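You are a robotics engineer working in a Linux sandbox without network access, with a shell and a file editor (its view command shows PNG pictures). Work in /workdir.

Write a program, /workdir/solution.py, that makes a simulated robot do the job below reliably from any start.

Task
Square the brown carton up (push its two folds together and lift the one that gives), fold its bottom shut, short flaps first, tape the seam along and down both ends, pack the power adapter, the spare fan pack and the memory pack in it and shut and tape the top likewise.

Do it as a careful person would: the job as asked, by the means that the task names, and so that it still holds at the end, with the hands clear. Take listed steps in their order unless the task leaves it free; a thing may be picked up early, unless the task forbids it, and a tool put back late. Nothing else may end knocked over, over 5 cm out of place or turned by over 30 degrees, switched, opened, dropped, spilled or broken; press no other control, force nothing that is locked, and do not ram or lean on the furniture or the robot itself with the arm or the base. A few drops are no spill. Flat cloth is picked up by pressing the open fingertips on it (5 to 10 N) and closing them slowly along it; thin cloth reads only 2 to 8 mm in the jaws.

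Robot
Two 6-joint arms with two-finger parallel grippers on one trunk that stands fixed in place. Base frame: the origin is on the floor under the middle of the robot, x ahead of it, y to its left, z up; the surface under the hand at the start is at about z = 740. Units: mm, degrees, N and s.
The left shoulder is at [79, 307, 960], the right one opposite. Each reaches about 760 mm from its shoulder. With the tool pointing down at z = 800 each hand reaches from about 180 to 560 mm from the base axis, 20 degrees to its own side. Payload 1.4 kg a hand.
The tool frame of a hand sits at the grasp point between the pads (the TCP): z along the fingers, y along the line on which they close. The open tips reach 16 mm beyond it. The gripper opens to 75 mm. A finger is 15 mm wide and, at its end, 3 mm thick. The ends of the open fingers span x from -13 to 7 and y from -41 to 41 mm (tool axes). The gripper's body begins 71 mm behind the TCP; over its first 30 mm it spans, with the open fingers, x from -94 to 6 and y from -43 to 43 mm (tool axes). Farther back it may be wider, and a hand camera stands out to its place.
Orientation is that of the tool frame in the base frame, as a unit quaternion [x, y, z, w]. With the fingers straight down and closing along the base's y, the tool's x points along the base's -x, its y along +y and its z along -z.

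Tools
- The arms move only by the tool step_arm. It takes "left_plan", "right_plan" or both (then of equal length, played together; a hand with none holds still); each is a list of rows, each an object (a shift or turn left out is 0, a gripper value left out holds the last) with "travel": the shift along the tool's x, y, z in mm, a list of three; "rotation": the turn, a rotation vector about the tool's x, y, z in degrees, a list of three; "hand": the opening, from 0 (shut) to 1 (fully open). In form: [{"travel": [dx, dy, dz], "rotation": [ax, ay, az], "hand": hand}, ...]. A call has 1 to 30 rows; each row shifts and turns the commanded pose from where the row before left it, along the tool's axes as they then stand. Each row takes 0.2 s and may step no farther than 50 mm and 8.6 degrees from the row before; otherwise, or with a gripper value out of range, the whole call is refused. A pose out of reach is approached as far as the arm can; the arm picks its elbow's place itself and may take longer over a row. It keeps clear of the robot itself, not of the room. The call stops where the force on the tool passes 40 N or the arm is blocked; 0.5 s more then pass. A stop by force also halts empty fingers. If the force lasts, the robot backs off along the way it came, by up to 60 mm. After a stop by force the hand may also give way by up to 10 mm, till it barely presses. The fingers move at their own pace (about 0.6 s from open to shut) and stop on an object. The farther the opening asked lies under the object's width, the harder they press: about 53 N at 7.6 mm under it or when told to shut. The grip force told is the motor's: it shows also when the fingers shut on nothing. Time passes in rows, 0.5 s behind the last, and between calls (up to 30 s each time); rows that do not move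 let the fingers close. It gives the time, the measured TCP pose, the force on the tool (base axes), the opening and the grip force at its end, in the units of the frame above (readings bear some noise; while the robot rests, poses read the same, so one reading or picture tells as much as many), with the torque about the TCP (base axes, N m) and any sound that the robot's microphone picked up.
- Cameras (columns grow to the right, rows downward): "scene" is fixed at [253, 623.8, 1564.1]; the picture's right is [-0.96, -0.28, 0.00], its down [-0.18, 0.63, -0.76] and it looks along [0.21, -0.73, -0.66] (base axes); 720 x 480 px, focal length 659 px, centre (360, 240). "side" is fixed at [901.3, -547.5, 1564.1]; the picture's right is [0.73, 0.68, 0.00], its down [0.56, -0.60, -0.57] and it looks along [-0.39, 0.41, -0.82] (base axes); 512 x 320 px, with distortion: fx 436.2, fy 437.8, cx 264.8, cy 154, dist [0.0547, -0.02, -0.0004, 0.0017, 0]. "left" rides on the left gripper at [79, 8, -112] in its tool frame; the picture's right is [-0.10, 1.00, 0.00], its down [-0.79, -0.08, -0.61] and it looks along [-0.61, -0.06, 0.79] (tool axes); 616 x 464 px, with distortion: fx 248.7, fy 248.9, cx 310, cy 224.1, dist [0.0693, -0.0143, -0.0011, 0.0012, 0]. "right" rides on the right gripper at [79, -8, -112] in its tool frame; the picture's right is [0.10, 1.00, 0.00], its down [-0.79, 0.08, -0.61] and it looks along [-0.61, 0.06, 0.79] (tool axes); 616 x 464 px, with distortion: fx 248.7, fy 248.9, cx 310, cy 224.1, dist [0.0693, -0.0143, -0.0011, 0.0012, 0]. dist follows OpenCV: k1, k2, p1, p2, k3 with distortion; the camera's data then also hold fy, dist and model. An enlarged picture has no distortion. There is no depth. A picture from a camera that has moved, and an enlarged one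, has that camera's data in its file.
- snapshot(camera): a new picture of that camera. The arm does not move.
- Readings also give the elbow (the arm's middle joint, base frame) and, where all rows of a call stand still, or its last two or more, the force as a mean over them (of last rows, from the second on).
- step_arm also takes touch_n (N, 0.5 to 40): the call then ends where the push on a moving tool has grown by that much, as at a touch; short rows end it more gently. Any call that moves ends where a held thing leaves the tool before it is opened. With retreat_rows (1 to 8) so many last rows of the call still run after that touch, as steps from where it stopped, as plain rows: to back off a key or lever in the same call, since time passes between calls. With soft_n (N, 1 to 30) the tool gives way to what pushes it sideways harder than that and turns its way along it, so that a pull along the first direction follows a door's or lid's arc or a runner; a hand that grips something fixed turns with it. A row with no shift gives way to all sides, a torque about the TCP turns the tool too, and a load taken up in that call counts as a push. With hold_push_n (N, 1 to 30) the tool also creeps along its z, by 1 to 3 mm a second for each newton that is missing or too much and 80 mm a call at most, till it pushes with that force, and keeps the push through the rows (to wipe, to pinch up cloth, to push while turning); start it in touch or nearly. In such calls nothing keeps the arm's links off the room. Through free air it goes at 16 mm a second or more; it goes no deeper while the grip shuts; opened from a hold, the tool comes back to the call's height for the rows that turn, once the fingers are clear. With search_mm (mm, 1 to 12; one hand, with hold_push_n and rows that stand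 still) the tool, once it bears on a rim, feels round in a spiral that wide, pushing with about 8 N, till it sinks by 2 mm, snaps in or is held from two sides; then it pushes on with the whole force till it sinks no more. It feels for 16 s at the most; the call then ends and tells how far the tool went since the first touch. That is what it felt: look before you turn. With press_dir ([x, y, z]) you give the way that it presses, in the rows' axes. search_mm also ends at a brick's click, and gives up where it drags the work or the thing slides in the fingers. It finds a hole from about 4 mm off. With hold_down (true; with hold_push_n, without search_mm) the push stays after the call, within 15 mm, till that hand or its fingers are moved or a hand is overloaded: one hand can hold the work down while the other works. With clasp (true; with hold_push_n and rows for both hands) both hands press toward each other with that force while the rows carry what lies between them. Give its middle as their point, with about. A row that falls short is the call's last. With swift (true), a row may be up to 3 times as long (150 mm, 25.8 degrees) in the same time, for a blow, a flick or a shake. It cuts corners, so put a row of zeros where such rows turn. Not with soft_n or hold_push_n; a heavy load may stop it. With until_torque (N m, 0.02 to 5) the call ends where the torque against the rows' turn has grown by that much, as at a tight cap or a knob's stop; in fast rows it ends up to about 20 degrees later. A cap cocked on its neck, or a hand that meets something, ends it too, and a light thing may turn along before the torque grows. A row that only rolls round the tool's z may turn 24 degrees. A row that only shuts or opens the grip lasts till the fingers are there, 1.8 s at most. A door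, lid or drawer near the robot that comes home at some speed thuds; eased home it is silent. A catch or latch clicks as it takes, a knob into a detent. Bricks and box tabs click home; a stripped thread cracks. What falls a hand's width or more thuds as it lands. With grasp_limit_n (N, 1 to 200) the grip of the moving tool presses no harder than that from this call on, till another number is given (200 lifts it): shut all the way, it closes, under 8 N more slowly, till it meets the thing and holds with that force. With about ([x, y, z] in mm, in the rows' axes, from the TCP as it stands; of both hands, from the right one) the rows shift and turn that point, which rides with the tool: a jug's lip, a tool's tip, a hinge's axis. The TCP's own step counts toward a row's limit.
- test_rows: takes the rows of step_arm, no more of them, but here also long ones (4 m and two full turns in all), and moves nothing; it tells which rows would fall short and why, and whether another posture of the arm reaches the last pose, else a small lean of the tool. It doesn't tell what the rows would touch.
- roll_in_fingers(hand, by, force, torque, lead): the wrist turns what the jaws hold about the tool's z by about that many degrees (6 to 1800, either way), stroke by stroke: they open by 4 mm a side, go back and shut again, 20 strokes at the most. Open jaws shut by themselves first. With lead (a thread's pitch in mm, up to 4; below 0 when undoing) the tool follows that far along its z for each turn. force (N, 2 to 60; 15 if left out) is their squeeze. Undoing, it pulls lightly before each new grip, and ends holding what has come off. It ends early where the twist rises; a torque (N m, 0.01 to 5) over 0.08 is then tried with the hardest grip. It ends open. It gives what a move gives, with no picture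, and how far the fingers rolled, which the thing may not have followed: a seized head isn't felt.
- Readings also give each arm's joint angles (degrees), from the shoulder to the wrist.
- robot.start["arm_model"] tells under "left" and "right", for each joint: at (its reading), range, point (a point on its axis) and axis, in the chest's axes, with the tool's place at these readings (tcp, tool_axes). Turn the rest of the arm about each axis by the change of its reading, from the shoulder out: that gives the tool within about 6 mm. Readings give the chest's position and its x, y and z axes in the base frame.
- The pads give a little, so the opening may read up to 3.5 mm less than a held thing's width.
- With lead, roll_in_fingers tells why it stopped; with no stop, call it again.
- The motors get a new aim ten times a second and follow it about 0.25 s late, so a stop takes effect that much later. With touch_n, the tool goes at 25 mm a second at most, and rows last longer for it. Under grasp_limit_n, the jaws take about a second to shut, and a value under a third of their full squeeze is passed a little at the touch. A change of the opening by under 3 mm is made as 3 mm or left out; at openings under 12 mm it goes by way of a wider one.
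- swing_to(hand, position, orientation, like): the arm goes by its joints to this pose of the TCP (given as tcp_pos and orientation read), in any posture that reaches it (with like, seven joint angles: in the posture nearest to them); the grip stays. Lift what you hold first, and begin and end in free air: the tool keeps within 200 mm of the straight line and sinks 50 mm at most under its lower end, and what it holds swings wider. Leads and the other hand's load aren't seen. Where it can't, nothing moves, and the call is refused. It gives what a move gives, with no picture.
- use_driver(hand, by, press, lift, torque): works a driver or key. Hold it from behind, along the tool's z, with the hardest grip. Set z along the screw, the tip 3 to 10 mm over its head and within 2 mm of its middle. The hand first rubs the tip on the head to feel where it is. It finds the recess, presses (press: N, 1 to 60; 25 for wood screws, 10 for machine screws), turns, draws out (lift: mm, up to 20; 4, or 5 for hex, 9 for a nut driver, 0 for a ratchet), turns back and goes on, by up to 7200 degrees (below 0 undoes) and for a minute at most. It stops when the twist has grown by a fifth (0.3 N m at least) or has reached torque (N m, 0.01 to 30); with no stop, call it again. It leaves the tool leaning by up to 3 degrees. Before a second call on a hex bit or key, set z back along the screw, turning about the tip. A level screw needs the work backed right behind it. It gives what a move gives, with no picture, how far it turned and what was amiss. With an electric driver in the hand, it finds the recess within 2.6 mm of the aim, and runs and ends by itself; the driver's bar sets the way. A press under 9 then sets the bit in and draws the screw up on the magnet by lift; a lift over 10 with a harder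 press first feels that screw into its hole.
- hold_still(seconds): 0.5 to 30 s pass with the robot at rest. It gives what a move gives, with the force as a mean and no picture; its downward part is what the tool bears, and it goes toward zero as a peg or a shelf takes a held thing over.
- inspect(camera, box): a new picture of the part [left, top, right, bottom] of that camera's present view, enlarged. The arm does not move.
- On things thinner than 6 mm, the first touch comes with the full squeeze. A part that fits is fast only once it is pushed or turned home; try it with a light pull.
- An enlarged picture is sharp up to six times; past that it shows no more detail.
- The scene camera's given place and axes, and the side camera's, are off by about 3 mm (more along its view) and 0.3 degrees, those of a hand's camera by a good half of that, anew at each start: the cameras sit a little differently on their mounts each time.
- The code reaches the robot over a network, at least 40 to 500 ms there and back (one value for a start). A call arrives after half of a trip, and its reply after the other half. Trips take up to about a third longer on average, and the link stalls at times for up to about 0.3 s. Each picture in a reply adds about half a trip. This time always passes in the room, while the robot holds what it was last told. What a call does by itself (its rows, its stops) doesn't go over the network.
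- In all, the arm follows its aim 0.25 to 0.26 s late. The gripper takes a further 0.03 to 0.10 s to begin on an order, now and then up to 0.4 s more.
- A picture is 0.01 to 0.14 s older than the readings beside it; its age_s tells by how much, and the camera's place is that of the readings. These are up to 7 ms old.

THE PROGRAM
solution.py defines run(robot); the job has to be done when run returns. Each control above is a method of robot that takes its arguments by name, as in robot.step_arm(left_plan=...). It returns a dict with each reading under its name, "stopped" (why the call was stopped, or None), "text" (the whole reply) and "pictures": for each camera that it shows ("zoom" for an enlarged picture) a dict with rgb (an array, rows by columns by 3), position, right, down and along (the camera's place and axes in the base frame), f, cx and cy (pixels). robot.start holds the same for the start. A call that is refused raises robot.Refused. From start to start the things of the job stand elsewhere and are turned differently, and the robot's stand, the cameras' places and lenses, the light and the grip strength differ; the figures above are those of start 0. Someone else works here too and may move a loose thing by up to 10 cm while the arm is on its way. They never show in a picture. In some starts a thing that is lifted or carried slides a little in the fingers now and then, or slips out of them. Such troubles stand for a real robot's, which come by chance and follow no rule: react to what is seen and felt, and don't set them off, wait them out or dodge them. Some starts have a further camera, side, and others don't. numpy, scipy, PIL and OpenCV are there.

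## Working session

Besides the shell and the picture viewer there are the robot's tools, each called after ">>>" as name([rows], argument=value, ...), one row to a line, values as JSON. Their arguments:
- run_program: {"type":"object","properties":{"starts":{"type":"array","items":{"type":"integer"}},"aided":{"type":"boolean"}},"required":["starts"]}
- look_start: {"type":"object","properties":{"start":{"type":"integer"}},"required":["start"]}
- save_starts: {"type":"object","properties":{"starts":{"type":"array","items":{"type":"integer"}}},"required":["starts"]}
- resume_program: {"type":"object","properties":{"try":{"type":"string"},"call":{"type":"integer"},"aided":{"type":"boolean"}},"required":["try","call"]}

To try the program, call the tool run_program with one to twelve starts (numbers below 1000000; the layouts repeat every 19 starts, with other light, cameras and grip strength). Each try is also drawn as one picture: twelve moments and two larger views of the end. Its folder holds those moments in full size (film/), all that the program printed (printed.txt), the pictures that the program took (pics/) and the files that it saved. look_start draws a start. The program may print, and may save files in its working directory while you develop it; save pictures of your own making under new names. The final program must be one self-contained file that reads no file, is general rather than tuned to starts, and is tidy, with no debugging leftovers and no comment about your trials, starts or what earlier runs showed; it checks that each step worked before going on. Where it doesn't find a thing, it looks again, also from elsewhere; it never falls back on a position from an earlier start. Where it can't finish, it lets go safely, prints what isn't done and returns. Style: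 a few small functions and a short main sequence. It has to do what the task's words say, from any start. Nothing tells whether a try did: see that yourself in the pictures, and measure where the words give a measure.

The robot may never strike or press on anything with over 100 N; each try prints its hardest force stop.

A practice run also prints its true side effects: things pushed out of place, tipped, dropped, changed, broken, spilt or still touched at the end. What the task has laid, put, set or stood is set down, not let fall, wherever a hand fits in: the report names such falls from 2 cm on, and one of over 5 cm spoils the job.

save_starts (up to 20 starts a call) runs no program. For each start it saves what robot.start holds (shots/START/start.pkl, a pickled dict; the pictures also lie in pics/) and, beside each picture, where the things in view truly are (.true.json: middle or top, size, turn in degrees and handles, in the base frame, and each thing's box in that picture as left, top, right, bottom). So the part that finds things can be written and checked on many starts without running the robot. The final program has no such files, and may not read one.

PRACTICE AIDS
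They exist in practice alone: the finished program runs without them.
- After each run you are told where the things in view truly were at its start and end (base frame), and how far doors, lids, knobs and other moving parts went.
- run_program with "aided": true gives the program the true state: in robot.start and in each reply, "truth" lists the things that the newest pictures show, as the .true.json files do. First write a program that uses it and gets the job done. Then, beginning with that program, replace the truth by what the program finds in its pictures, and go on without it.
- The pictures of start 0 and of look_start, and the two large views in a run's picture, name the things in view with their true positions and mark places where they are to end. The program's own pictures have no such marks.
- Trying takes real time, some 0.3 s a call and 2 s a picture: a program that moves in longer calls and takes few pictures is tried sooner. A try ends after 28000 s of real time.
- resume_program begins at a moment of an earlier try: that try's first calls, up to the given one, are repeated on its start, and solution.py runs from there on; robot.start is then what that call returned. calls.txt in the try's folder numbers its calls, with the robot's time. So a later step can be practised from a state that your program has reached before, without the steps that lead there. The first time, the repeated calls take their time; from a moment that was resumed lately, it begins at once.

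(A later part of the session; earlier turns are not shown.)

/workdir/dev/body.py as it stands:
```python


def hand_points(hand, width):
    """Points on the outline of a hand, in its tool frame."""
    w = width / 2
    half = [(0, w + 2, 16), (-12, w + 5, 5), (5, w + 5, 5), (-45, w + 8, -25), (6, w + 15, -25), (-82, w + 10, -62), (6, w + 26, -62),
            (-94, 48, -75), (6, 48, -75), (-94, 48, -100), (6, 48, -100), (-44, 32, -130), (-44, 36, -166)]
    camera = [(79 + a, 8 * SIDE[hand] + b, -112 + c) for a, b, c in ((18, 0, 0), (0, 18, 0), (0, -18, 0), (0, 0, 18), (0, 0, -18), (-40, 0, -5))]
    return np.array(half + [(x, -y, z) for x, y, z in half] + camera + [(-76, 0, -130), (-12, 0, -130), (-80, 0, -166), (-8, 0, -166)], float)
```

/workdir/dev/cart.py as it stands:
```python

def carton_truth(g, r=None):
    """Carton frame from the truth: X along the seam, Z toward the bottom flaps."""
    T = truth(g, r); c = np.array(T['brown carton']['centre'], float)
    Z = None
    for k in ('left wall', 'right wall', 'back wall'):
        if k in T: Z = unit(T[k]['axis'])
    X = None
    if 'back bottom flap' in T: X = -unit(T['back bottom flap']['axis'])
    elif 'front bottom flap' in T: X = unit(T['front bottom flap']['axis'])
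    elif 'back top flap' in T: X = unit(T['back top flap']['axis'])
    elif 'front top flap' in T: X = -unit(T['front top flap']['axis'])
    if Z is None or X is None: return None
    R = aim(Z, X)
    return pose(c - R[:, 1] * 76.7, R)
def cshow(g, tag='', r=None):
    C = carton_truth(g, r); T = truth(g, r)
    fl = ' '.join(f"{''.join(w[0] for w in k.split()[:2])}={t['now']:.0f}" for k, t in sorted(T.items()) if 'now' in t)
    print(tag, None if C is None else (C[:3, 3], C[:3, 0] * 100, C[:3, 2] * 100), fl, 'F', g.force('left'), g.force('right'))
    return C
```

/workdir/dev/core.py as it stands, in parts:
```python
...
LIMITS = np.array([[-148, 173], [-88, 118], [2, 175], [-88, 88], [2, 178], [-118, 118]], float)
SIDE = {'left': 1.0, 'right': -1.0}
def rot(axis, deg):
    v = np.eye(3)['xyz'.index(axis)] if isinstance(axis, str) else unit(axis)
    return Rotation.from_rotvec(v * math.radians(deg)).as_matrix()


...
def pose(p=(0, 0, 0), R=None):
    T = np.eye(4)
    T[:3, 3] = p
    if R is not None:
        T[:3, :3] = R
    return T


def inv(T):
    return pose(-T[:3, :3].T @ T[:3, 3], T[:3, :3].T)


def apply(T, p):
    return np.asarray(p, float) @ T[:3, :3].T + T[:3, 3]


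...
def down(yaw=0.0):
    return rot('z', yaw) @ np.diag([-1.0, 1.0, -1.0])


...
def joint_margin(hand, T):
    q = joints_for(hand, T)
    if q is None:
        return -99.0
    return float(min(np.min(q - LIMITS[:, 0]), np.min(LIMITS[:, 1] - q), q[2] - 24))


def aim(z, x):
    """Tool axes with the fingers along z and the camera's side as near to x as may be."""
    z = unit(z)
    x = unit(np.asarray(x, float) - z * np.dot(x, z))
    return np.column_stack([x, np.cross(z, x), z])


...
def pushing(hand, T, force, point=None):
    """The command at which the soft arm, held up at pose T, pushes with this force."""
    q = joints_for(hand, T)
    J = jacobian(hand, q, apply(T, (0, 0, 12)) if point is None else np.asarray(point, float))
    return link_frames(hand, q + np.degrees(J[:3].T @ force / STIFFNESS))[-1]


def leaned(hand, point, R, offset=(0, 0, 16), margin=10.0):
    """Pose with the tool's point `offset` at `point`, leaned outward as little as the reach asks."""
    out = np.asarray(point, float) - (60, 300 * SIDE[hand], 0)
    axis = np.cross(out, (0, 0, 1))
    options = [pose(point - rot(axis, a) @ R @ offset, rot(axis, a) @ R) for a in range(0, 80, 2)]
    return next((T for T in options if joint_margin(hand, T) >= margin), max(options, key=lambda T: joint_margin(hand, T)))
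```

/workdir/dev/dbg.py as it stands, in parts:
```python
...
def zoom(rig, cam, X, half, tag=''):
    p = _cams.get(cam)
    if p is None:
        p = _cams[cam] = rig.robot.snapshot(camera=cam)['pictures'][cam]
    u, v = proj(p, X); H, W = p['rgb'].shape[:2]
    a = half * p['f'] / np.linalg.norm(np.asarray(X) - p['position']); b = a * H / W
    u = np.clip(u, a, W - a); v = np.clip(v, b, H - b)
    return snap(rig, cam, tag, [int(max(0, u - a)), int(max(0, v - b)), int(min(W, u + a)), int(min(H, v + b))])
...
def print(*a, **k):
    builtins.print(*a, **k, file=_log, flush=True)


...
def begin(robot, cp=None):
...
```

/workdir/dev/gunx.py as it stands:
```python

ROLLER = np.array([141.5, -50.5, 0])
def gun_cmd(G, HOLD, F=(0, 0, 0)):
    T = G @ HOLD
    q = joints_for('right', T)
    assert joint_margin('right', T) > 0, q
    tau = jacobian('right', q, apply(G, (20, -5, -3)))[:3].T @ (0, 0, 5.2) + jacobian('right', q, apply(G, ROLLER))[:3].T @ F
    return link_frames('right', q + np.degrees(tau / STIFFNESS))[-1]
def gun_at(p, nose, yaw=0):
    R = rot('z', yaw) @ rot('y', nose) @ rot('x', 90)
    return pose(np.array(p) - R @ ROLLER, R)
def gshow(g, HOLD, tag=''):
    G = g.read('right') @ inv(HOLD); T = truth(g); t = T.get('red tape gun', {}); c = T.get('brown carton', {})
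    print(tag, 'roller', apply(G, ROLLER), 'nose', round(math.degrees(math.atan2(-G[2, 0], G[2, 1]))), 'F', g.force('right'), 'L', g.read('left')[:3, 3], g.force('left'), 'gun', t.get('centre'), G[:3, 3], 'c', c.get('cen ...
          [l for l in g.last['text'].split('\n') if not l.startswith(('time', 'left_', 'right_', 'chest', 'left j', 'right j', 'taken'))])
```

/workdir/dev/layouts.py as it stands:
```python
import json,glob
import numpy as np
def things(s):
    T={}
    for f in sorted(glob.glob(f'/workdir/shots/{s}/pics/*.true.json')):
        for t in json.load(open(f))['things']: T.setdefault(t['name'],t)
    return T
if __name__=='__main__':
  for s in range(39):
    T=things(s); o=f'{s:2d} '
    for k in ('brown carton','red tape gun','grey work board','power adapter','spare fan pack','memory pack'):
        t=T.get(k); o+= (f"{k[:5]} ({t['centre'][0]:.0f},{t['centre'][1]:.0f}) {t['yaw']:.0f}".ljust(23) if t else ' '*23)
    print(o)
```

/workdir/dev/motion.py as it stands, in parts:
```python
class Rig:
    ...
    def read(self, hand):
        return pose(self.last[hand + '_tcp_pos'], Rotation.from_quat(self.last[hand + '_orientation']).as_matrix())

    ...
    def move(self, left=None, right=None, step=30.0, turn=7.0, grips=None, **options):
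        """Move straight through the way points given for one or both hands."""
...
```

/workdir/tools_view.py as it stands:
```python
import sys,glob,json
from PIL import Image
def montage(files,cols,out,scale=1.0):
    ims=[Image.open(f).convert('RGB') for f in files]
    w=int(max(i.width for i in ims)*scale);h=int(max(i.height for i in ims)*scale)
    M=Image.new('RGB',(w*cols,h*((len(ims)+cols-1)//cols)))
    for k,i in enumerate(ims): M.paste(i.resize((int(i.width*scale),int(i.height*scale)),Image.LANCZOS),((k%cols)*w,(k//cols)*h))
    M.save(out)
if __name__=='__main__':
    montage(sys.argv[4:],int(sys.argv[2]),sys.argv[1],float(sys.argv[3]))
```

```bash
cd /workdir; ls runs/026_start15; cat runs/026_start15/log.txt; cat dev/e5.py dev/e7.py dev/e10.py; cat shots/15/pics/*scene*.true.json | head -c 5000
```

```text
calls.txt
cp_short.pkl
film
film.png
log.txt
pics
printed.txt
s01__side.pkl
s01__side.png
s02__side.pkl
s02__side.png
s03__side.pkl
s03__side.png
solution.py
 (array([ 391.4, -135. ,  869. ]), array([-60.,  80.,  -0.]), array([  0.,   0., 100.])) bb=-4 bt=0 bw=95 fb=0 ft=1 lb=1 lt=1 lw=85 rb=-0 rw=85 F [ 1.  -1.9  0.6] [-1.5  0.1 -0.6]
 (array([ 391.4, -135. ,  869. ]), array([-60.,  80.,  -0.]), array([  0.,   0., 100.])) bb=-4 bt=0 bw=95 fb=0 ft=1 lb=1 lt=1 lw=85 rb=-0 rt=-0 rw=85 F [0.2 0.1 1.1] [-3.2  0.  -0.3]
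0 (array([ 390.4, -134. ,  871.2]), array([-60. ,  80. ,  -1.4]), array([ -1.,   1., 100.])) bb=-4 bt=0 bw=95 fb=0 ft=1 lb=1 lt=1 lw=85 rb=1 rt=-0 rw=85 F [-1.7  0.8 -0.9] [2.8 0.1 0.6]
15 (array([ 389.4, -134. ,  871.2]), array([-60. ,  80. ,  -1.4]), array([ -1.,   1., 100.])) bb=-4 bt=0 bw=96 fb=0 ft=1 lb=10 lt=1 lw=84 rb=11 rt=-0 rw=84 F [-2.8  4.1 -0.6] [-1.1 -2.7 -1.4]
30 (array([ 390.7, -133.1,  869. ]), array([-61.1,  79.2,  -0. ]), array([  0.,   0., 100.])) bb=-4 bt=0 bw=98 fb=0 ft=1 lb=17 lt=1 lw=82 rb=18 rt=-0 rw=82 F [-3.1  6.2  0.5] [ 5.4 -3.1  2.5]
45 (array([ 390.7, -133.1,  869. ]), array([-61.1,  79.2,  -0. ]), array([  0.,   0., 100.])) bb=-4 bt=0 bw=98 fb=-2 ft=1 lb=30 lt=1 lw=82 rb=28 rt=-0 rw=82 F [-3.3  6.1  1.5] [ 2.3 -4.6  2.6]
60 (array([ 390.7, -133.1,  869. ]), array([-61.1,  79.2,  -0. ]), array([  0.,   0., 100.])) bb=-4 bt=0 bw=98 fb=-4 ft=1 lb=43 lt=1 lw=82 rb=44 rt=-0 rw=82 F [-4.1  5.8  4. ] [ 2.6 -4.   2.6]
75 (array([ 391.7, -133.1,  869. ]), array([-61.1,  79.2,  -0. ]), array([  0.,   0., 100.])) bb=-7 bt=0 bw=98 fb=-6 ft=1 lb=53 lt=1 lw=82 rb=55 rt=-0 rw=82 F [-6.2  7.5  7.3] [ 2.7 -3.8  5.6]
90 (array([ 395.7, -140.1,  869. ]), array([-61.1,  79.2,  -0. ]), array([  0.,   0., 100.])) bb=-7 bt=1 bw=94 fb=-4 ft=1 lb=68 lt=1 lw=86 rb=73 rt=-0 rw=86 F [-4.8  6.7  8.6] [ 0.9 -2.4  4.3]
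off (array([ 399.7, -147.1,  869. ]), array([-61.1,  79.2,  -0. ]), array([  0.,   0., 100.])) bb=-6 bt=0 bw=93 fb=-1 ft=1 lb=76 lt=1 lw=87 rb=37 rw=87 F [-2.1  3.1  5.2] [0.4 0.4 0.1]
105 (array([ 399.7, -147.1,  869. ]), array([-61.1,  79.2,  -0. ]), array([  0.,   0., 100.])) bb=-6 bt=0 bw=93 fb=-1 ft=1 lb=94 lt=1 lw=87 rb=37 rw=87 F [-0.7  1.8  4. ] [-0.6 -0.2  0.1]
120 (array([ 399.7, -147.1,  869. ]), array([-61.1,  79.2,  -0. ]), array([  0.,   0., 100.])) bb=-6 bt=0 bw=93 fb=-1 ft=1 lb=109 lt=1 lw=87 rb=37 rw=87 F [ 0.6 -1.3  4.7] [-0.2 -0.1  0.1]
 (array([ 401.7, -150.1,  869. ]), array([-61.1,  79.2,  -0. ]), array([  0.,   0., 100.])) bb=-6 bt=0 bw=93 fb=-1 ft=1 lb=56 lw=87 rb=36 rt=-0 rw=87 F [-1.7  3.1 -0.3] [-0.3  0.1 -0.8]
75 (array([ 401.7, -150.1,  869. ]), array([-61.1,  79.2,  -0. ]), array([  0.,   0., 100.])) bb=-6 bt=0 bw=93 fb=-1 ft=1 lb=56 lw=87 rb=36 rt=-0 rw=87 F [-2.4  3.9 -1.1] [-0.5 -0.2 -0.7]
90 (array([ 401.7, -150.1,  869. ]), array([-61.1,  79.2,  -0. ]), array([  0.,   0., 100.])) bb=-6 bt=0 bw=93 fb=-1 ft=1 lb=56 lw=87 rb=36 rt=-0 rw=87 F [ 1.5 -2.  -0.1] [0.2 0.6 0.1]
105 (array([ 401.7, -150.1,  869. ]), array([-61.1,  79.2,  -0. ]), array([  0.,   0., 100.])) bb=-6 bt=0 bw=93 fb=-1 ft=1 lb=56 lw=87 rb=36 rt=-0 rw=87 F [-1.3  1.5  0.2] [-0.3  0.3 -0.9]
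120 (array([ 401.7, -150.1,  869. ]), array([-61.1,  79.2,  -0. ]), array([  0.,   0., 100.])) bb=-6 bt=0 bw=93 fb=-1 ft=1 lb=56 lw=87 rb=36 rt=-0 rw=87 F [ 2.6 -3.1  1.2] [ 0.   0.5 -0.5]
 (array([ 401.7, -150.1,  869. ]), array([-61.1,  79.2,  -0. ]), array([  0.,   0., 100.])) bb=-6 bt=0 bw=93 fb=-1 ft=1 lb=56 lt=1 lw=87 rb=36 rt=-0 rw=87 F [ 1.2 -1.1  0.4] [ 0.2 -0.1 -1.1]
CHECKPOINT short 72

def run(robot):
    g, _ = begin(robot)
    c = np.array(truth(g)['brown carton']['centre'])
    RL = aim((0.2, -0.65, -1), (-1, 0, 0))
    L = lambda dy, z: tip_at((c[0] - 5, c[1] + 112 + dy, z), RL)
    RR = aim((0.15, 0.0, -1), (-1, 0, 0))
    Rr = lambda dy, z: tip_at((c[0] - 5, c[1] - 265 + dy, z), RR)
    g.move(L(15, 830), Rr(-10, 830), grips={'left': 0, 'right': 0})
    g.move(L(15, 745), Rr(-10, 742), step=15); brief(g)
    g.move(L(-3, 748), Rr(-10, 750), step=15); brief(g)
    A = g.read('left')
    g.move(pushing('left', A, (0, -2, -10)), Rr(20, 750), step=8); brief(g, 'touch')
    B = g.read('right')
    for F, dz in ((8, 0), (12, 8), (16, 12), (20, 16), (24, 20)):
        g.move(pushing('left', A, (0, -F * 0.7, -10)), pushing('right', pose((0, 0, dz)) @ B, (0, F, 0)), step=10); brief(g, (F, dz))
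        if max(walls(g)) > 4 or abs(g.read('right')[1, 3] - B[1, 3]) > 25: break
    arc = lambda a, r=150: pose((0, 150 - r * math.cos(math.radians(a)), r * math.sin(math.radians(a)) - 5)) @ B
    for a, F in ((12, 15), (20, 10), (30, 6), (45, 3), (60, 2), (75, 2), (90, 2), (105, 2)):
        g.move(pushing('left', A, (0, -F * 0.7, -6)), pushing('right', arc(a), (0, F, 0)), step=10); brief(g, a)
    g.move(right=pushing('right', arc(110), (0, 2, -4)), step=10); brief(g, 110)
    checkpoint(g, 'up', A=A, B=B, c=c)
    g.move(left=[pose((0, 0, 5)) @ A, pose((-40, 120, 70)) @ A, pose((-100, 220, 150)) @ A], step=20); brief(g, 'left off')
    for top in (125, 140, 155):
        for a in range(110, top + 1, 15):
            g.move(right=pushing('right', arc(a), (0, 1, -4)), step=10); brief(g, a)
        g.move(right=[arc(a, 150) for a in range(top, 99, -15)] + [arc(80, 190)], step=10); brief(g, 'released')
        g.last = robot.hold_still(seconds=5); g.robot.n += 1; brief(g)
        checkpoint(g, f'set{top}', c=c)
        a = walls(g)[0]
        if a > 85: break
        g.move(right=[arc(a - 15, 190), arc(a - 15, 150), pushing('right', arc(a), (0, 1, -4)), pushing('right', arc(95), (0, 1, -4))], step=10); brief(g, 'again')
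    tshow(g, zoom(g, 'side', c + (0, -75, 50), 320))

ROLLER = np.array([141.5, -50.5, 0])
def run(robot):
    g, _ = begin(robot)
    G = pose((456, -488, 777), rot('z', 6))
    al = math.radians(40)
    HOLD = tip_at((-48, -17.5, -15), aim((math.sin(al), 0, -math.cos(al)), (-1, 0, 0)))
    T = G @ HOLD
    print(joints_for('right', T))
    g.move(right=pose((-20, 0, 100)) @ T, grips={'right': 60}); show(g)
    g.move(right=pose((0, 0, 3)) @ T, step=15); show(g)
    zoom(g, 'side', G[:3, 3], 200, 'a')
    g.grip('right', 0); show(g)
    checkpoint(g, 'held', HOLD=HOLD, G=G)
    g.move(right=pose((0, 0, 60)) @ T, step=10); show(g)
    tshow(g, zoom(g, 'side', G[:3, 3], 200, 'b'))
    snap(g, 'right')
    g.move(right=pose((0, 0, 200)) @ T, step=20); show(g)
    for nose in (45, 70):
        R = rot('y', nose) @ rot('x', 90)
        Gn = pose(np.array([500, -230, 820]) - R @ ROLLER, R)
        print(joints_for('right', Gn @ HOLD))
        g.move(right=Gn @ HOLD, step=20, turn=5); show(g)
        r = zoom(g, 'side', (430, -230, 900), 300, 'c'); print(truth(g, r).get('red tape gun'), Gn[:3, 3])
        r = snap(g, 'right'); print(truth(g, r).get('red tape gun'))
        checkpoint(g, f'nose{nose}', HOLD=HOLD, G=G)
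def run(robot):
    g, s = begin(robot, ('013', 'set155'))
    C0 = cshow(g)
    Z = np.array([0, 0, 1.0]); X = np.array([1.0, 0, 0])
    def stand(p, yaw, lift=0): return pose((p[0], p[1], 748 + 121 + lift), rot('z', yaw))
    C1 = stand((385, -150), 125)
    H = max((tip_at((0, -76.7, 88), aim(-Z - 1.3 * X, f * (X - Z))) for f in (1, -1)), key=lambda H: min(joint_margin('left', C @ H) for C in (C0, C1)))
    hinge = pose((0, -76.7, 45.5)); B = C0 @ hinge @ pose(R=rot('x', 27)) @ inv(hinge)
    print([joints_for('left', C @ H) for C in (B, between(B, C1, .5), C1)])
    Cg = C0; C0 = B
    g.move(left=[pose((0, 0, 30)) @ C0 @ H @ pose((0, 0, -70)), pose((0, 0, -25)) @ C0 @ H @ pose((0, 0, -60))], right=[pose((-30, -130, 40)) @ g.cmd['right']] * 2, grips={'left': 60}); cshow(g)
    g.move(left=pose((0, 0, -15)) @ C0 @ H, step=12); cshow(g); show(g)
    g.move(left=C0 @ H, step=4, grips={'left': 0}, grasp_limit_n=40); cshow(g); show(g)
    zoom(g, 'side', C0[:3, 3], 300)
    g.grip('left', 0); up = pose((0, 0, 930 - C0[2, 3])) @ C0; g.move(left=up @ H, step=10); cshow(g); show(g)
    g.last = g.robot.hold_still(seconds=2); show(g)
    zoom(g, 'side', C0[:3, 3], 300)
    for t in (0.33, 0.66, 1):
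        g.move(left=between(up, pose((0, 0, 50)) @ C1, t) @ H, step=12, turn=4); cshow(g, t); show(g)
    zoom(g, 'side', C0[:3, 3], 300)
    g.move(left=C1 @ H, step=6); cshow(g); show(g)
    g.grip('left', 40); cshow(g)
    g.move(left=C1 @ H @ pose((0, 0, -70)), step=15); cshow(g)
    checkpoint(g, 'P1')
    zoom(g, 'side', C0[:3, 3], 300)
{"time_s": 0.0, "things": [{"name": "brown carton", "centre": [375.0, -129.0, 750.0], "size": [220.0, 91.0, 4.0], "yaw": -90.0, "tilt": 0, "foot_top_z": [748.0, 751.0]}, {"name": "power adapter", "centre": [526.0, 106.0, 763.0], "size": [46.0, 108.0, 30.0], "yaw": -71.0, "tilt": 0, "foot_top_z": [748.0, 778.0], "box": [339, 150, 360, 165]}, {"name": "brown carton inside", "top": [335.0, -129.0, 826.0], "size": [208.0, 138.0], "yaw": -90.0}, {"name": "spare fan pack", "centre": [302.0, 67.0, 761.0], "size": [56.0, 85.0, 26.0], "yaw": -155.0, "tilt": 0, "foot_top_z": [748.0, 774.0], "box": [181, 188, 242, 236]}, {"name": "memory pack", "centre": [420.0, 240.0, 757.0], "size": [44.0, 92.0, 20.0], "yaw": -104.0, "tilt": 14, "foot_top_z": [740.0, 775.0], "box": [227, 136, 274, 159]}, {"name": "brown carton back wall", "centre": [375.0, -279.0, 759.0], "moves": "turns", "axis": [-1.0, 0.0, 0.0], "pivot": [376.0, -389.0, 757.0], "now": 178.0, "shut_open": [90.0, 0.0], "box": [269, 283, 400, 432]}, {"name": "grey work board", "centre": [405.0, -204.0, 744.0], "size": [880.0, 360.0, 8.0], "yaw": -90.0, "tilt": 0, "foot_top_z": [740.0, 748.0], "box": [149, 153, 604, 480]}, {"name": "brown carton back bottom flap", "centre": [292.0, -279.0, 759.0], "handles": [[262.0, -315.0, 759.0]], "moves": "turns", "axis": [0.0, -1.0, 0.0], "pivot": [330.0, -279.0, 759.0], "now": 0.0, "shut_open": [90.0, 0.0], "box": [216, 303, 325, 454]}, {"name": "brown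 carton right wall", "centre": [375.0, -314.0, 752.0], "moves": "turns", "axis": [-1.0, 0.0, 0.0], "pivot": [375.0, -239.0, 751.0], "now": 2.0, "shut_open": [90.0, 0.0], "box": [329, 406, 397, 433]}, {"name": "brown carton back top flap", "centre": [459.0, -278.0, 759.0], "handles": [[489.0, -278.0, 759.0]], "moves": "turns", "axis": [0.0, 1.0, 0.0], "pivot": [421.0, -278.0, 759.0], "now": 0.0, "shut_open": [90.0, 0.0], "box": [332, 270, 454, 402]}, {"name": "brown carton right bottom flap", "centre": [296.0, -314.0, 752.0], "handles": [[266.0, -290.0, 752.0]], "moves": "turns", "axis": [0.0, 1.0, -0.03], "pivot": [334.0, -314.0, 752.0], "now": -0.0, "shut_open": [90.0, 0.0], "box": [265, 430, 326, 454]}, {"name": "brown carton left wall", "centre": [375.0, -94.0, 756.0], "moves": "turns", "axis": [-1.0, 0.0, 0.0], "pivot": [375.0, -169.0, 757.0], "now": 2.0, "shut_open": [90.0, 0.0], "box": [243, 227, 328, 301]}, {"name": "brown carton front bottom flap", "centre": [291.0, -129.0, 750.0], "handles": [[261.0, -93.0, 750.0]], "moves": "turns", "axis": [0.0, 1.0, 0.0], "pivot": [329.0, -129.0, 750.0], "now": 0.0, "shut_open": [90.0, 0.0], "box": [194, 256, 269, 359]}, {"name": "brown carton right top flap", "centre": [455.0, -313.0, 752.0], "handles": [[485.0, -313.0, 752.0]], "moves": "turns", "axis": [0.0, -1.0, 0.03], "pivot": [417.0, -314.0, 752.0], "now": -0.0, "shut_open": [90.0, 0.0], "box": [400, 383, 451, 404]}, {"name": "brown carton front top flap", "centre": [459.0, -128.0, 750.0], "handles": [[488.0, -128.0, 750.0]], "moves": "turns", "axis": [0.0, -1.0, 0.0], "pivot": [420.0, -129.0, 750.0], "now": 0.0, "shut_open": [90.0, 0.0], "box": [332, 217, 377, 285]}, {"name": "brown carton left bottom flap", "centre": [295.0, -94.0, 756.0], "handles": [[265.0, -118.0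, 757.0]], "moves": "turns", "axis": [0.0, -1.0, 0.03], "pivot": [333.0, -94.0, 756.0], "now": 0.0, "shut_open": [90.0, 0.0], "box": [196, 241, 271, 317]}]}
```

View /workdir/start0/pics/000_scene.png

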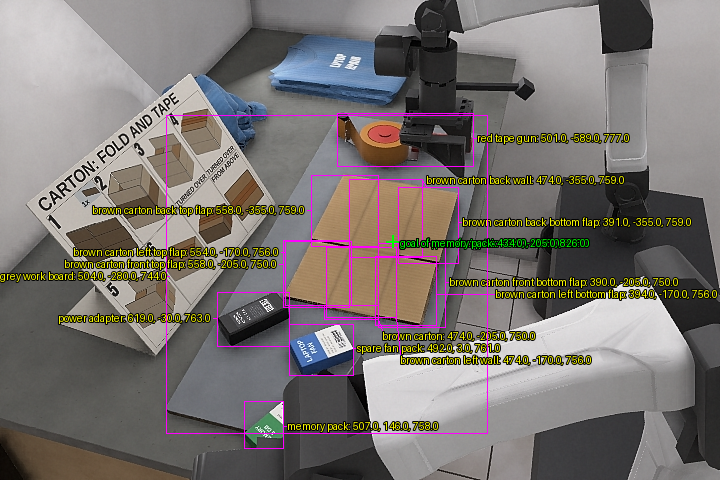

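```bash
cd /workdir; ls -la v | head -50; ls runs/005_start1 runs/002_start6; python3 tools_view.py v/a.png 3 1.0 runs/026_start15/s0*.png
```

```text
total 4884
drwxr-xr-x 2 agent agent    4096 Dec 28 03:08 .
drwxr-xr-x 8 agent agent    4096 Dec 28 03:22 ..
-rw-r--r-- 1 agent agent  685713 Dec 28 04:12 a.png
-rw-r--r-- 1 agent agent 4303210 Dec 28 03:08 b.png
runs/002_start6:
calls.txt
card.png
carton.png
film
film.png
gun.png
pics
printed.txt
solution.py

runs/005_start1:
calls.txt
film
film.png
pics
printed.txt
s01_w75y0_scene.pkl
s01_w75y0_scene.png
s02_w75y0_side.pkl
s02_w75y0_side.png
s03_w75y90_scene.pkl
s03_w75y90_scene.png
s04_w75y90_side.pkl
s04_w75y90_side.png
s05_w75_right.pkl
s05_w75_right.png
s06_w0y0_scene.pkl
s06_w0y0_scene.png
s07_w0y0_side.pkl
s07_w0y0_side.png
s08_w0y90_scene.pkl
s08_w0y90_scene.png
s09_w0y90_side.pkl
s09_w0y90_side.png
s10_w0_right.pkl
s10_w0_right.png
solution.py
```

View /workdir/v/a.png

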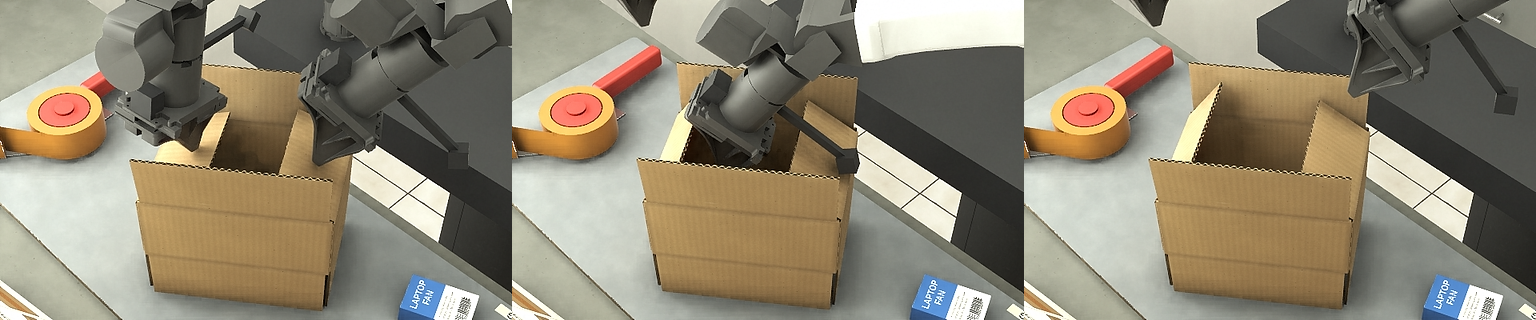

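View /workdir/runs/002_start6/card.png

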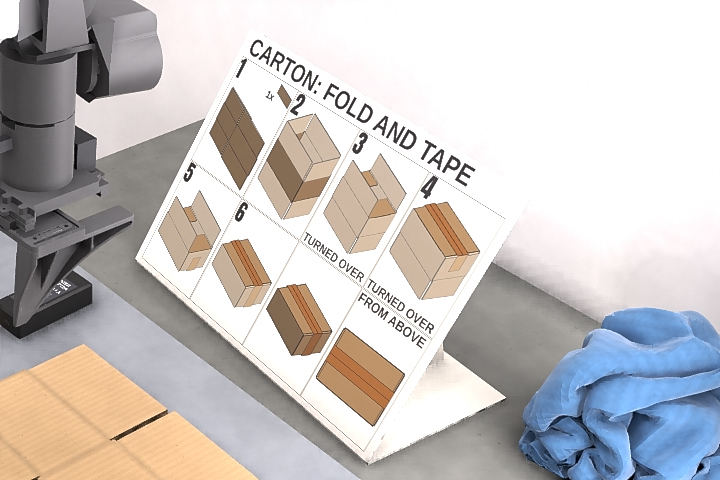

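View /workdir/runs/002_start6/gun.png

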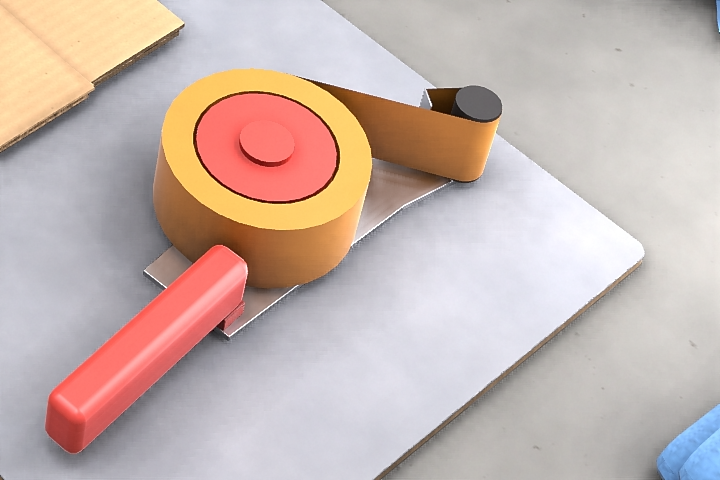

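```bash
cd /workdir; python3 dev/layouts.py; cat dev/cam.py dev/an.py; cat tools_view.py; ls shots/0 shots/0/pics
```

```text
 0 brown (474,-205) -90   red t (501,-589) 6     grey  (504,-280) -90   power (619,-30) -39    spare (492,3) -49      memor (507,146) -27    
 1 brown (430,-105) -90                          grey  (460,-180) -90   power (510,75) 26      spare (349,150) 178    memor (450,245) 96     
 2 brown (330,-55) -90                           grey  (360,-130) -90   power (452,132) -87    spare (217,118) -120   memor (444,279) 72     
 3 brown (475,-74) -90                           grey  (506,-149) -90   power (617,122) -73    spare (390,85) 96      memor (596,264) 158    
 4 brown (430,-105) -90                          grey  (460,-180) -90   power (544,69) -1      spare (401,140) 161    memor (487,242) -82    
 5 brown (468,-107) -90                          grey  (499,-182) -90   power (589,81) -87     spare (471,53) -75     memor (544,207) 148    
 6 brown (380,-255) -90                          grey  (410,-330) -90   power (502,-68) -87    spare (301,-81) 83     memor (468,81) -47     
 7 brown (391,-60) -105                          grey  (402,-121) -90   power (506,168) -148   spare (297,154) 53     memor (388,223) -179   
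 8                                               grey  (410,-330) -90   power (502,-68) -87    spare (357,-94) 87     memor (350,10) 171     
 9 brown (526,-183) -90                          grey  (556,-258) -90   power (690,-16) -9     spare (429,-16) -115   memor (677,125) -95    
10 brown (430,-205) -90                          grey  (460,-280) -90   power (500,-30) -175   spare (318,-42) -43    memor (596,96) -84     
11 brown (426,-93) -99                           grey  (460,-180) -90   power (552,82) -87     spare (316,104) 111    memor (534,178) -30    
12 brown (420,-173) -90                          grey  (449,-248) -90   power (542,14) -87     spare (433,142) 56     memor (590,101) -62    
13 brown (468,-108) -90                          grey  (497,-183) -90   power (545,80) 82      spare (398,91) -164    memor (461,189) 108    
14 brown (480,-155) -90                          grey  (510,-230) -90   power (550,10) 119     spare (359,22) 127     memor (514,159) -58    
15 brown (375,-129) -90                          grey  (405,-204) -90   power (526,106) -71    spare (302,67) -155    memor (420,240) -104   
16 brown (529,-128) -95                          grey  (554,-230) -89   power (643,33) -86     spare (667,137) 150    memor (549,171) -50    
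17 brown (380,-155) -90                          grey  (410,-230) -90   power (521,80) 72      spare (333,8) -106     memor (347,149) 93     
18 brown (430,-105) -90                          grey  (460,-180) -90   power (605,129) -88    spare (354,84) -59     memor (545,238) -17    
19 brown (474,-205) -90   red t (501,-589) 6     grey  (504,-280) -90   power (619,-30) -39    spare (492,3) -49      memor (507,146) -27    
20 brown (430,-105) -90   red t (456,-488) 6     grey  (460,-180) -90   power (510,75) 26      spare (349,150) 178    memor (450,245) 96     
21 brown (330,-55) -90                           grey  (360,-130) -90   power (452,132) -87    spare (217,118) -120   memor (444,279) 72     
22 brown (475,-74) -90                           grey  (506,-149) -90   power (617,122) -73    spare (390,85) 96      memor (596,264) 158    
23 brown (430,-105) -90   red t (456,-488) 6     grey  (460,-180) -90   power (544,69) -1      spare (401,140) 161    memor (487,242) -82    
24 brown (468,-107) -90                          grey  (499,-182) -90   power (589,81) -87     spare (471,53) -75     memor (544,207) 148    
25                                               grey  (410,-330) -90   power (502,-68) -87    spare (301,-81) 83     memor (468,81) -47     
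26 brown (391,-60) -105                          grey  (402,-121) -90   power (506,168) -148   spare (297,154) 53     memor (388,223) -179   
27 brown (380,-255) -90                          grey  (410,-330) -90   power (502,-68) -87    spare (357,-94) 87     memor (350,10) 171     
28 brown (526,-183) -90                          grey  (556,-258) -90   power (690,-16) -9     spare (429,-16) -115   memor (677,125) -95    
29 brown (430,-205) -90                          grey  (460,-280) -90   power (500,-30) -175   spare (318,-42) -43    memor (596,96) -84     
30 brown (426,-93) -99    red t (456,-488) 6     grey  (460,-180) -90   power (552,82) -87     spare (316,104) 111    memor (534,178) -30    
31 brown (420,-173) -90                          grey  (449,-248) -90   power (542,14) -87     spare (433,142) 56     memor (590,101) -62    
32 brown (468,-108) -90                          grey  (497,-183) -90   power (545,80) 82      spare (398,91) -164    memor (461,189) 108    
33 brown (480,-155) -90                          grey  (510,-230) -90   power (550,10) 119     spare (359,22) 127     memor (514,159) -58    
34 brown (375,-129) -90                          grey  (405,-204) -90   power (526,106) -71    spare (302,67) -155    memor (420,240) -104   
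35 brown (529,-128) -95   red t (554,-539) 7     grey  (554,-230) -89   power (643,33) -86     spare (667,137) 150    memor (549,171) -50    
36 brown (380,-155) -90                          grey  (410,-230) -90   power (521,80) 72      spare (333,8) -106     memor (347,149) 93     
37 brown (430,-105) -90                          grey  (460,-180) -90   power (605,129) -88    spare (354,84) -59     memor (545,238) -17    
38 brown (474,-205) -90                          grey  (504,-280) -90   power (619,-30) -39    spare (492,3) -49      memor (507,146) -27    


class View:
    """A picture with its camera's place and lens."""

    def __init__(self, picture, place=None):
        self.rgb = picture['rgb']
        R = np.column_stack([picture['right'], picture['down'], picture['along']]).astype(float)
        self.place = place if place is not None else pose(picture['position'], Rotation.from_matrix(R).as_matrix())
        self.f = np.array([picture['f'], picture.get('fy', picture['f'])], float)
        self.centre = np.array([picture['cx'], picture['cy']], float)
        self.dist = np.array(picture.get('dist', np.zeros(5)), float)

    def project(self, points):
        p = apply(inv(self.place), points)
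        depth = np.maximum(p[..., 2], 1e-3)
        x, y = p[..., 0] / depth, p[..., 1] / depth
        k1, k2, p1, p2, k3 = self.dist
        r2 = np.minimum(x * x + y * y, 3.0)
        k = 1 + r2 * (k1 + r2 * (k2 + r2 * k3))
        u = x * k + 2 * p1 * x * y + p2 * (r2 + 2 * x * x)
        v = y * k + 2 * p2 * x * y + p1 * (r2 + 2 * y * y)
        return np.stack([u, v], -1) * self.f + self.centre - 0.5

    def rays(self, pixels):
        p = (np.asarray(pixels, float).reshape(-1, 1, 2) + 0.5 - self.centre) / self.f
        xy = cv2.undistortPoints(p, np.eye(3), self.dist).reshape(-1, 2)
        return np.column_stack([xy, np.ones(len(xy))]) @ self.place[:3, :3].T

    def on_level(self, pixels, z):
        d = self.rays(pixels)
        return self.place[:3, 3] + d * ((z - self.place[2, 3]) / d[:, 2])[:, None]
exec(open('/workdir/dev/core.py').read()); exec(open('/workdir/dev/cam.py').read())
import pickle,glob,json
from PIL import Image
np.set_printoptions(precision=1, suppress=True, linewidth=200)
def load(f):
    f=glob.glob(f)[0] if '*' in f else f
    return pickle.load(open(f,'rb'))
def rect(v,T,xr,yr,s=3,grid=20):
    xs=np.arange(xr[0],xr[1],1/s);ys=np.arange(yr[1],yr[0],-1/s)
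    X,Y=np.meshgrid(xs,ys);uv=v.project(apply(T,np.stack([X,Y,0*X],-1))).astype(np.float32)
    im=cv2.remap(v.rgb,uv[...,0],uv[...,1],cv2.INTER_CUBIC)
    if grid:
        for x in range(int(np.ceil(xr[0]/grid))*grid,xr[1],grid):
            for y in range(int(np.ceil(yr[0]/grid))*grid,yr[1],grid): cv2.circle(im,(int((x-xr[0])*s),int((yr[1]-y)*s)),1,(0,255,255),-1)
            cv2.putText(im,str(x),(int((x-xr[0])*s)-10,10),0,0.35,(0,0,255))
        for y in range(int(np.ceil(yr[0]/grid))*grid,yr[1],grid): cv2.putText(im,str(y),(0,int((yr[1]-y)*s)+3),0,0.35,(0,0,255))
    return im
def save(im,f='/workdir/v/a.png'): Image.fromarray(im).save(f)
import sys,glob,json
from PIL import Image
def montage(files,cols,out,scale=1.0):
    ims=[Image.open(f).convert('RGB') for f in files]
    w=int(max(i.width for i in ims)*scale);h=int(max(i.height for i in ims)*scale)
    M=Image.new('RGB',(w*cols,h*((len(ims)+cols-1)//cols)))
    for k,i in enumerate(ims): M.paste(i.resize((int(i.width*scale),int(i.height*scale)),Image.LANCZOS),((k%cols)*w,(k//cols)*h))
    M.save(out)
if __name__=='__main__':
    montage(sys.argv[4:],int(sys.argv[2]),sys.argv[1],float(sys.argv[3]))
shots/0:
pics
start.pkl

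shots/0/pics:
000_left.json
000_left.png
000_left.true.json
000_right.json
000_right.png
000_right.true.json
000_scene.json
000_scene.png
000_scene.true.json
000_side.json
000_side.png
000_side.true.json
```

```bash
cd /workdir; python3 tools_view.py v/a.png 4 0.55 $(for i in 0 1 2 3 4 5 6 7 8 9 10 11 12 13 14 15 16 17 18; do ls shots/$i/pics/*scene.png; done)
```

```text
(no output)
```

View /workdir/v/a.png

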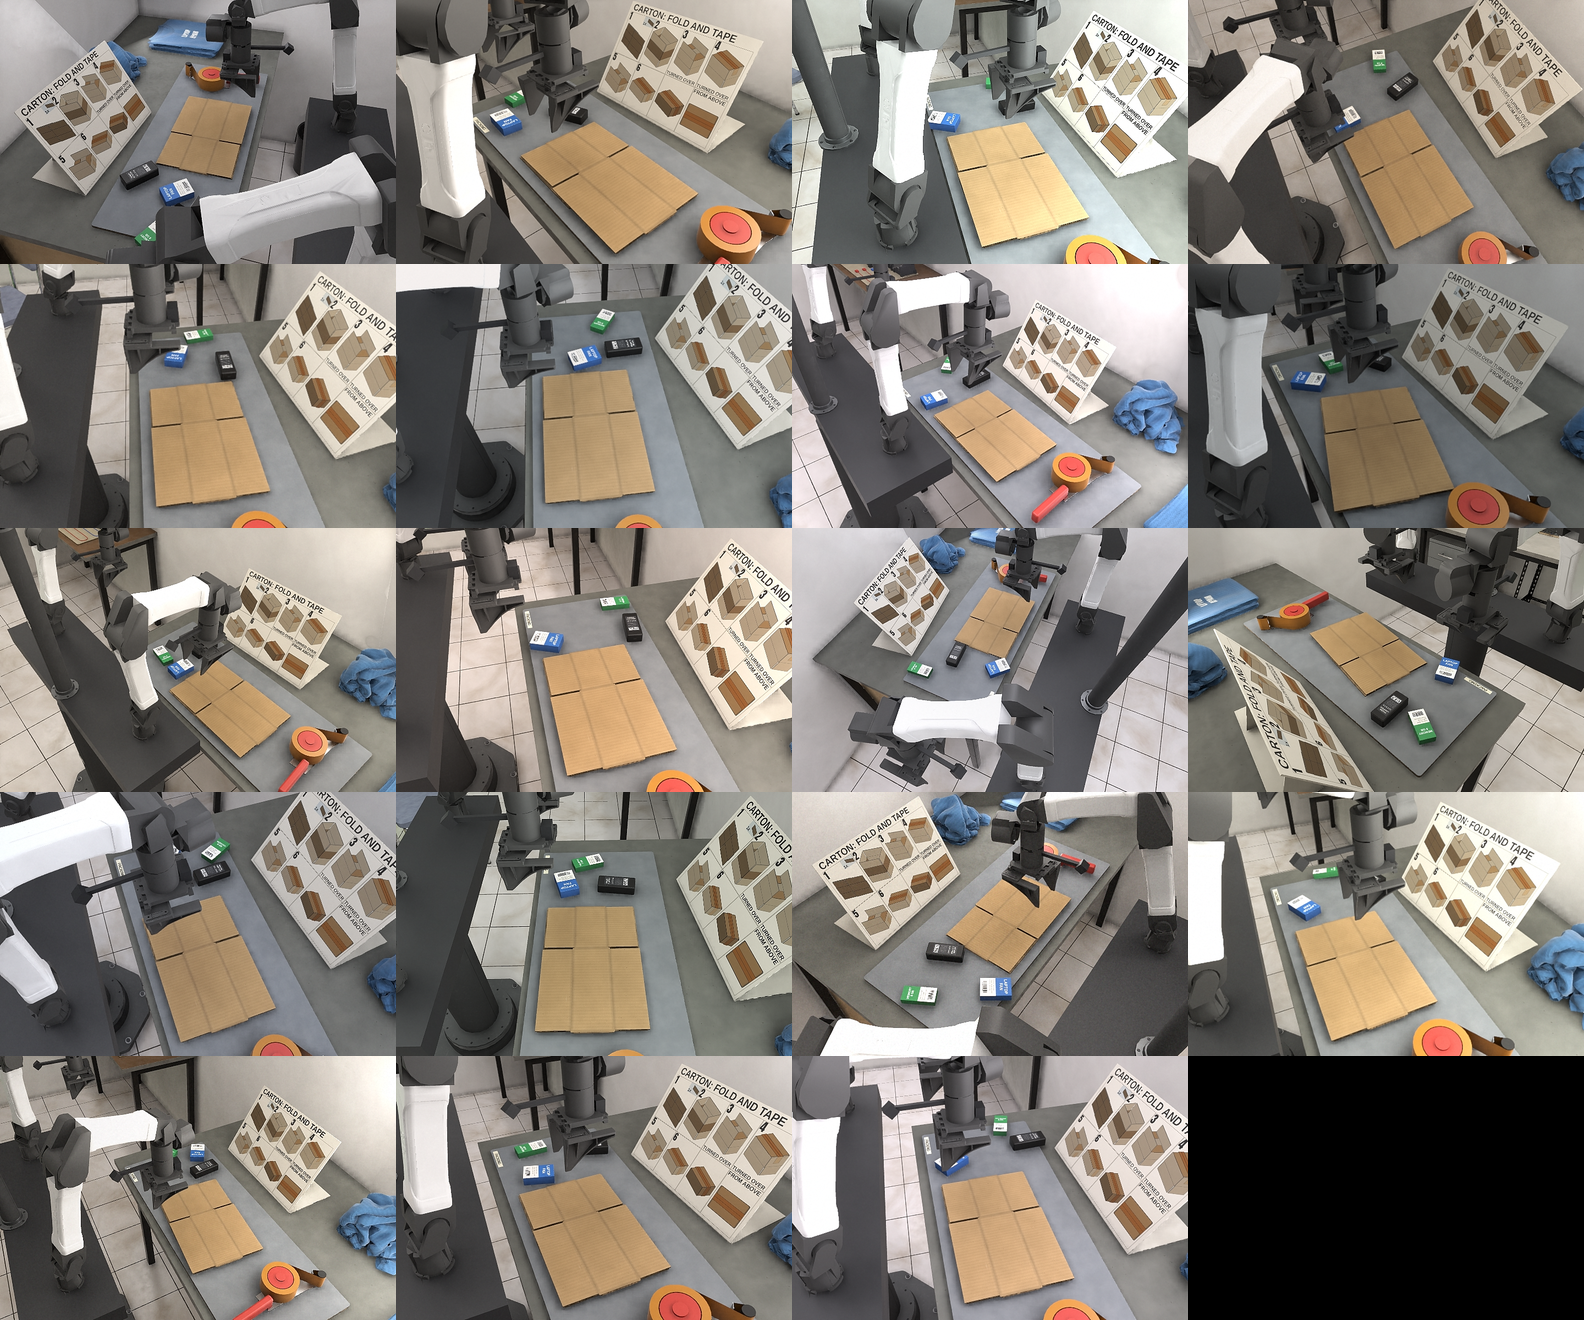

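```bash
cd /workdir/dev; cat > plan.py <<'EOF'


def margins(hand, p, R):
    """Least distance (degrees) from a joint limit for many tool poses at once."""
    s = -SIDE[hand]
    w = p + R @ (-44, 0, -166.3) - (60, 300 * SIDE[hand], 960)
    yaw = np.arctan2(w[..., 1], w[..., 0])
    c, n = np.cos(yaw)[..., None], np.sin(yaw)[..., None]
    ahead, aside, up = c * R[..., 0, :] + n * R[..., 1, :], c * R[..., 1, :] - n * R[..., 0, :], R[..., 2, :]
    swing = -np.arcsin(np.clip(aside[..., 2], -1, 1))
    pitch = np.arctan2(ahead[..., 2], up[..., 2])
    pitch = pitch + 2 * np.pi * (pitch < -np.pi / 4)
    roll = np.arctan2(aside[..., 0], aside[..., 1])
    r = np.hypot(w[..., 0], w[..., 1]) - 20 - 74 * np.sin(pitch)
    z = w[..., 2] - 74 * np.cos(pitch)
    upper, fore = 264.0, math.hypot(60, 245)
    reach = (r * r + z * z - upper ** 2 - fore ** 2) / (2 * upper * fore)
    bend = np.arccos(np.clip(reach, -1, 1))
    shoulder = np.arctan2(r, z) - np.arctan2(fore * np.sin(bend), upper + fore * np.cos(bend))
    elbow = bend + math.atan2(60, 245)
    q = np.degrees(np.stack([s * yaw, shoulder, elbow, pitch - shoulder - elbow, s * swing + np.pi / 2, s * roll], -1))
    least = np.minimum(np.minimum(q - LIMITS[:, 0], LIMITS[:, 1] - q).min(-1), q[..., 2] - 24)
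    return np.where(reach > 1, -11 - 100 * (reach - 1), least)


def all_turns(step=10):
    """Tool axes for a grid of leans and rolls."""
    turns = []
    for lean in range(0, 91, step):
        for way in np.arange(0, 360, 360 / max(1, round(360 / step * math.sin(math.radians(lean))))):
            tilt = rot('z', way) @ rot('y', -lean) @ rot('z', -way)
            turns += [tilt @ down(roll) for roll in range(0, 360, 15)]
    return np.array(turns)


TURNS = all_turns()


def box_gap(points, T, half):
    """Distance of points from a box, below zero inside it."""
    d = np.abs(apply(inv(T), points)) - half
    return np.linalg.norm(np.maximum(d, 0), axis=-1) + np.minimum(d.max(-1), 0)
EOF
cat > t.py <<'EOF'
exec(open('core.py').read()); exec(open('plan.py').read())
import time
print(len(TURNS)); p=np.array([400,-100,900.])
for h in SIDE:
    t=time.time(); m=margins(h,p,TURNS); print(time.time()-t)
    e=[(joint_margin(h,pose(p,R)),x) for R,x in zip(TURNS[::13],m[::13])]
    print(max(abs(a-b) for a,b in e if a>-50), (m>10).mean())
EOF
python3 t.py
cat > e13.py <<'EOF'
def longp(C, hand, s, a, r=55, off=6, x=0, F=3):
    t = math.radians(a)
    R = C[:3, :3] @ (aim((-1, 0.3, -1), (1, 0, 0)) if hand == 'left' else aim((0.0, -0.6, -1), (0, 1, 0)))
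    T = leaned(hand, apply(C, (x, s * (76.7 - r * math.sin(t) + off * math.cos(t)), 45.5 + r * math.cos(t) + off * math.sin(t))), R, margin=16)
    F = min(max(a, 0) / 25, 1) * F
    return pushing(hand, T, C[:3, :3] @ np.array([0, -s * math.cos(t), -math.sin(t)]) * F)
def run(robot):
    g, s = begin(robot, ('026', 'short'))
    C = cshow(g); C = pose((402, -150, 869), rot('z', 127.5))
    g.move(leaned('left', apply(C, (60, -110, 160)), longp(C, 'left', -1, -30)[:3, :3]), leaned('right', apply(C, (-50, 130, 140)), longp(C, 'right', 1, -30)[:3, :3]), grips={'left': 0, 'right': 0})
    g.move(longp(C, 'left', -1, -30), longp(C, 'right', 1, -30)); cshow(g)
    for a in range(0, 106, 15):
        g.move(longp(C, 'left', -1, a), longp(C, 'right', 1, a), step=8); cshow(g, a)
        if a in (45, 105): zoom(g, 'side', C[:3, 3] + (0, 0, 50), 300)
EOF
./mk.sh core.py motion.py dbg.py body.py cart.py gunx.py plan.py e13.py; python3 dry.py 026 short
```

```text
5376
0.002977132797241211
3.368416656712725e-13 0.20833333333333334
0.0014984607696533203
1.7053025658242404e-13 0.24200148809523808
dry ok
```

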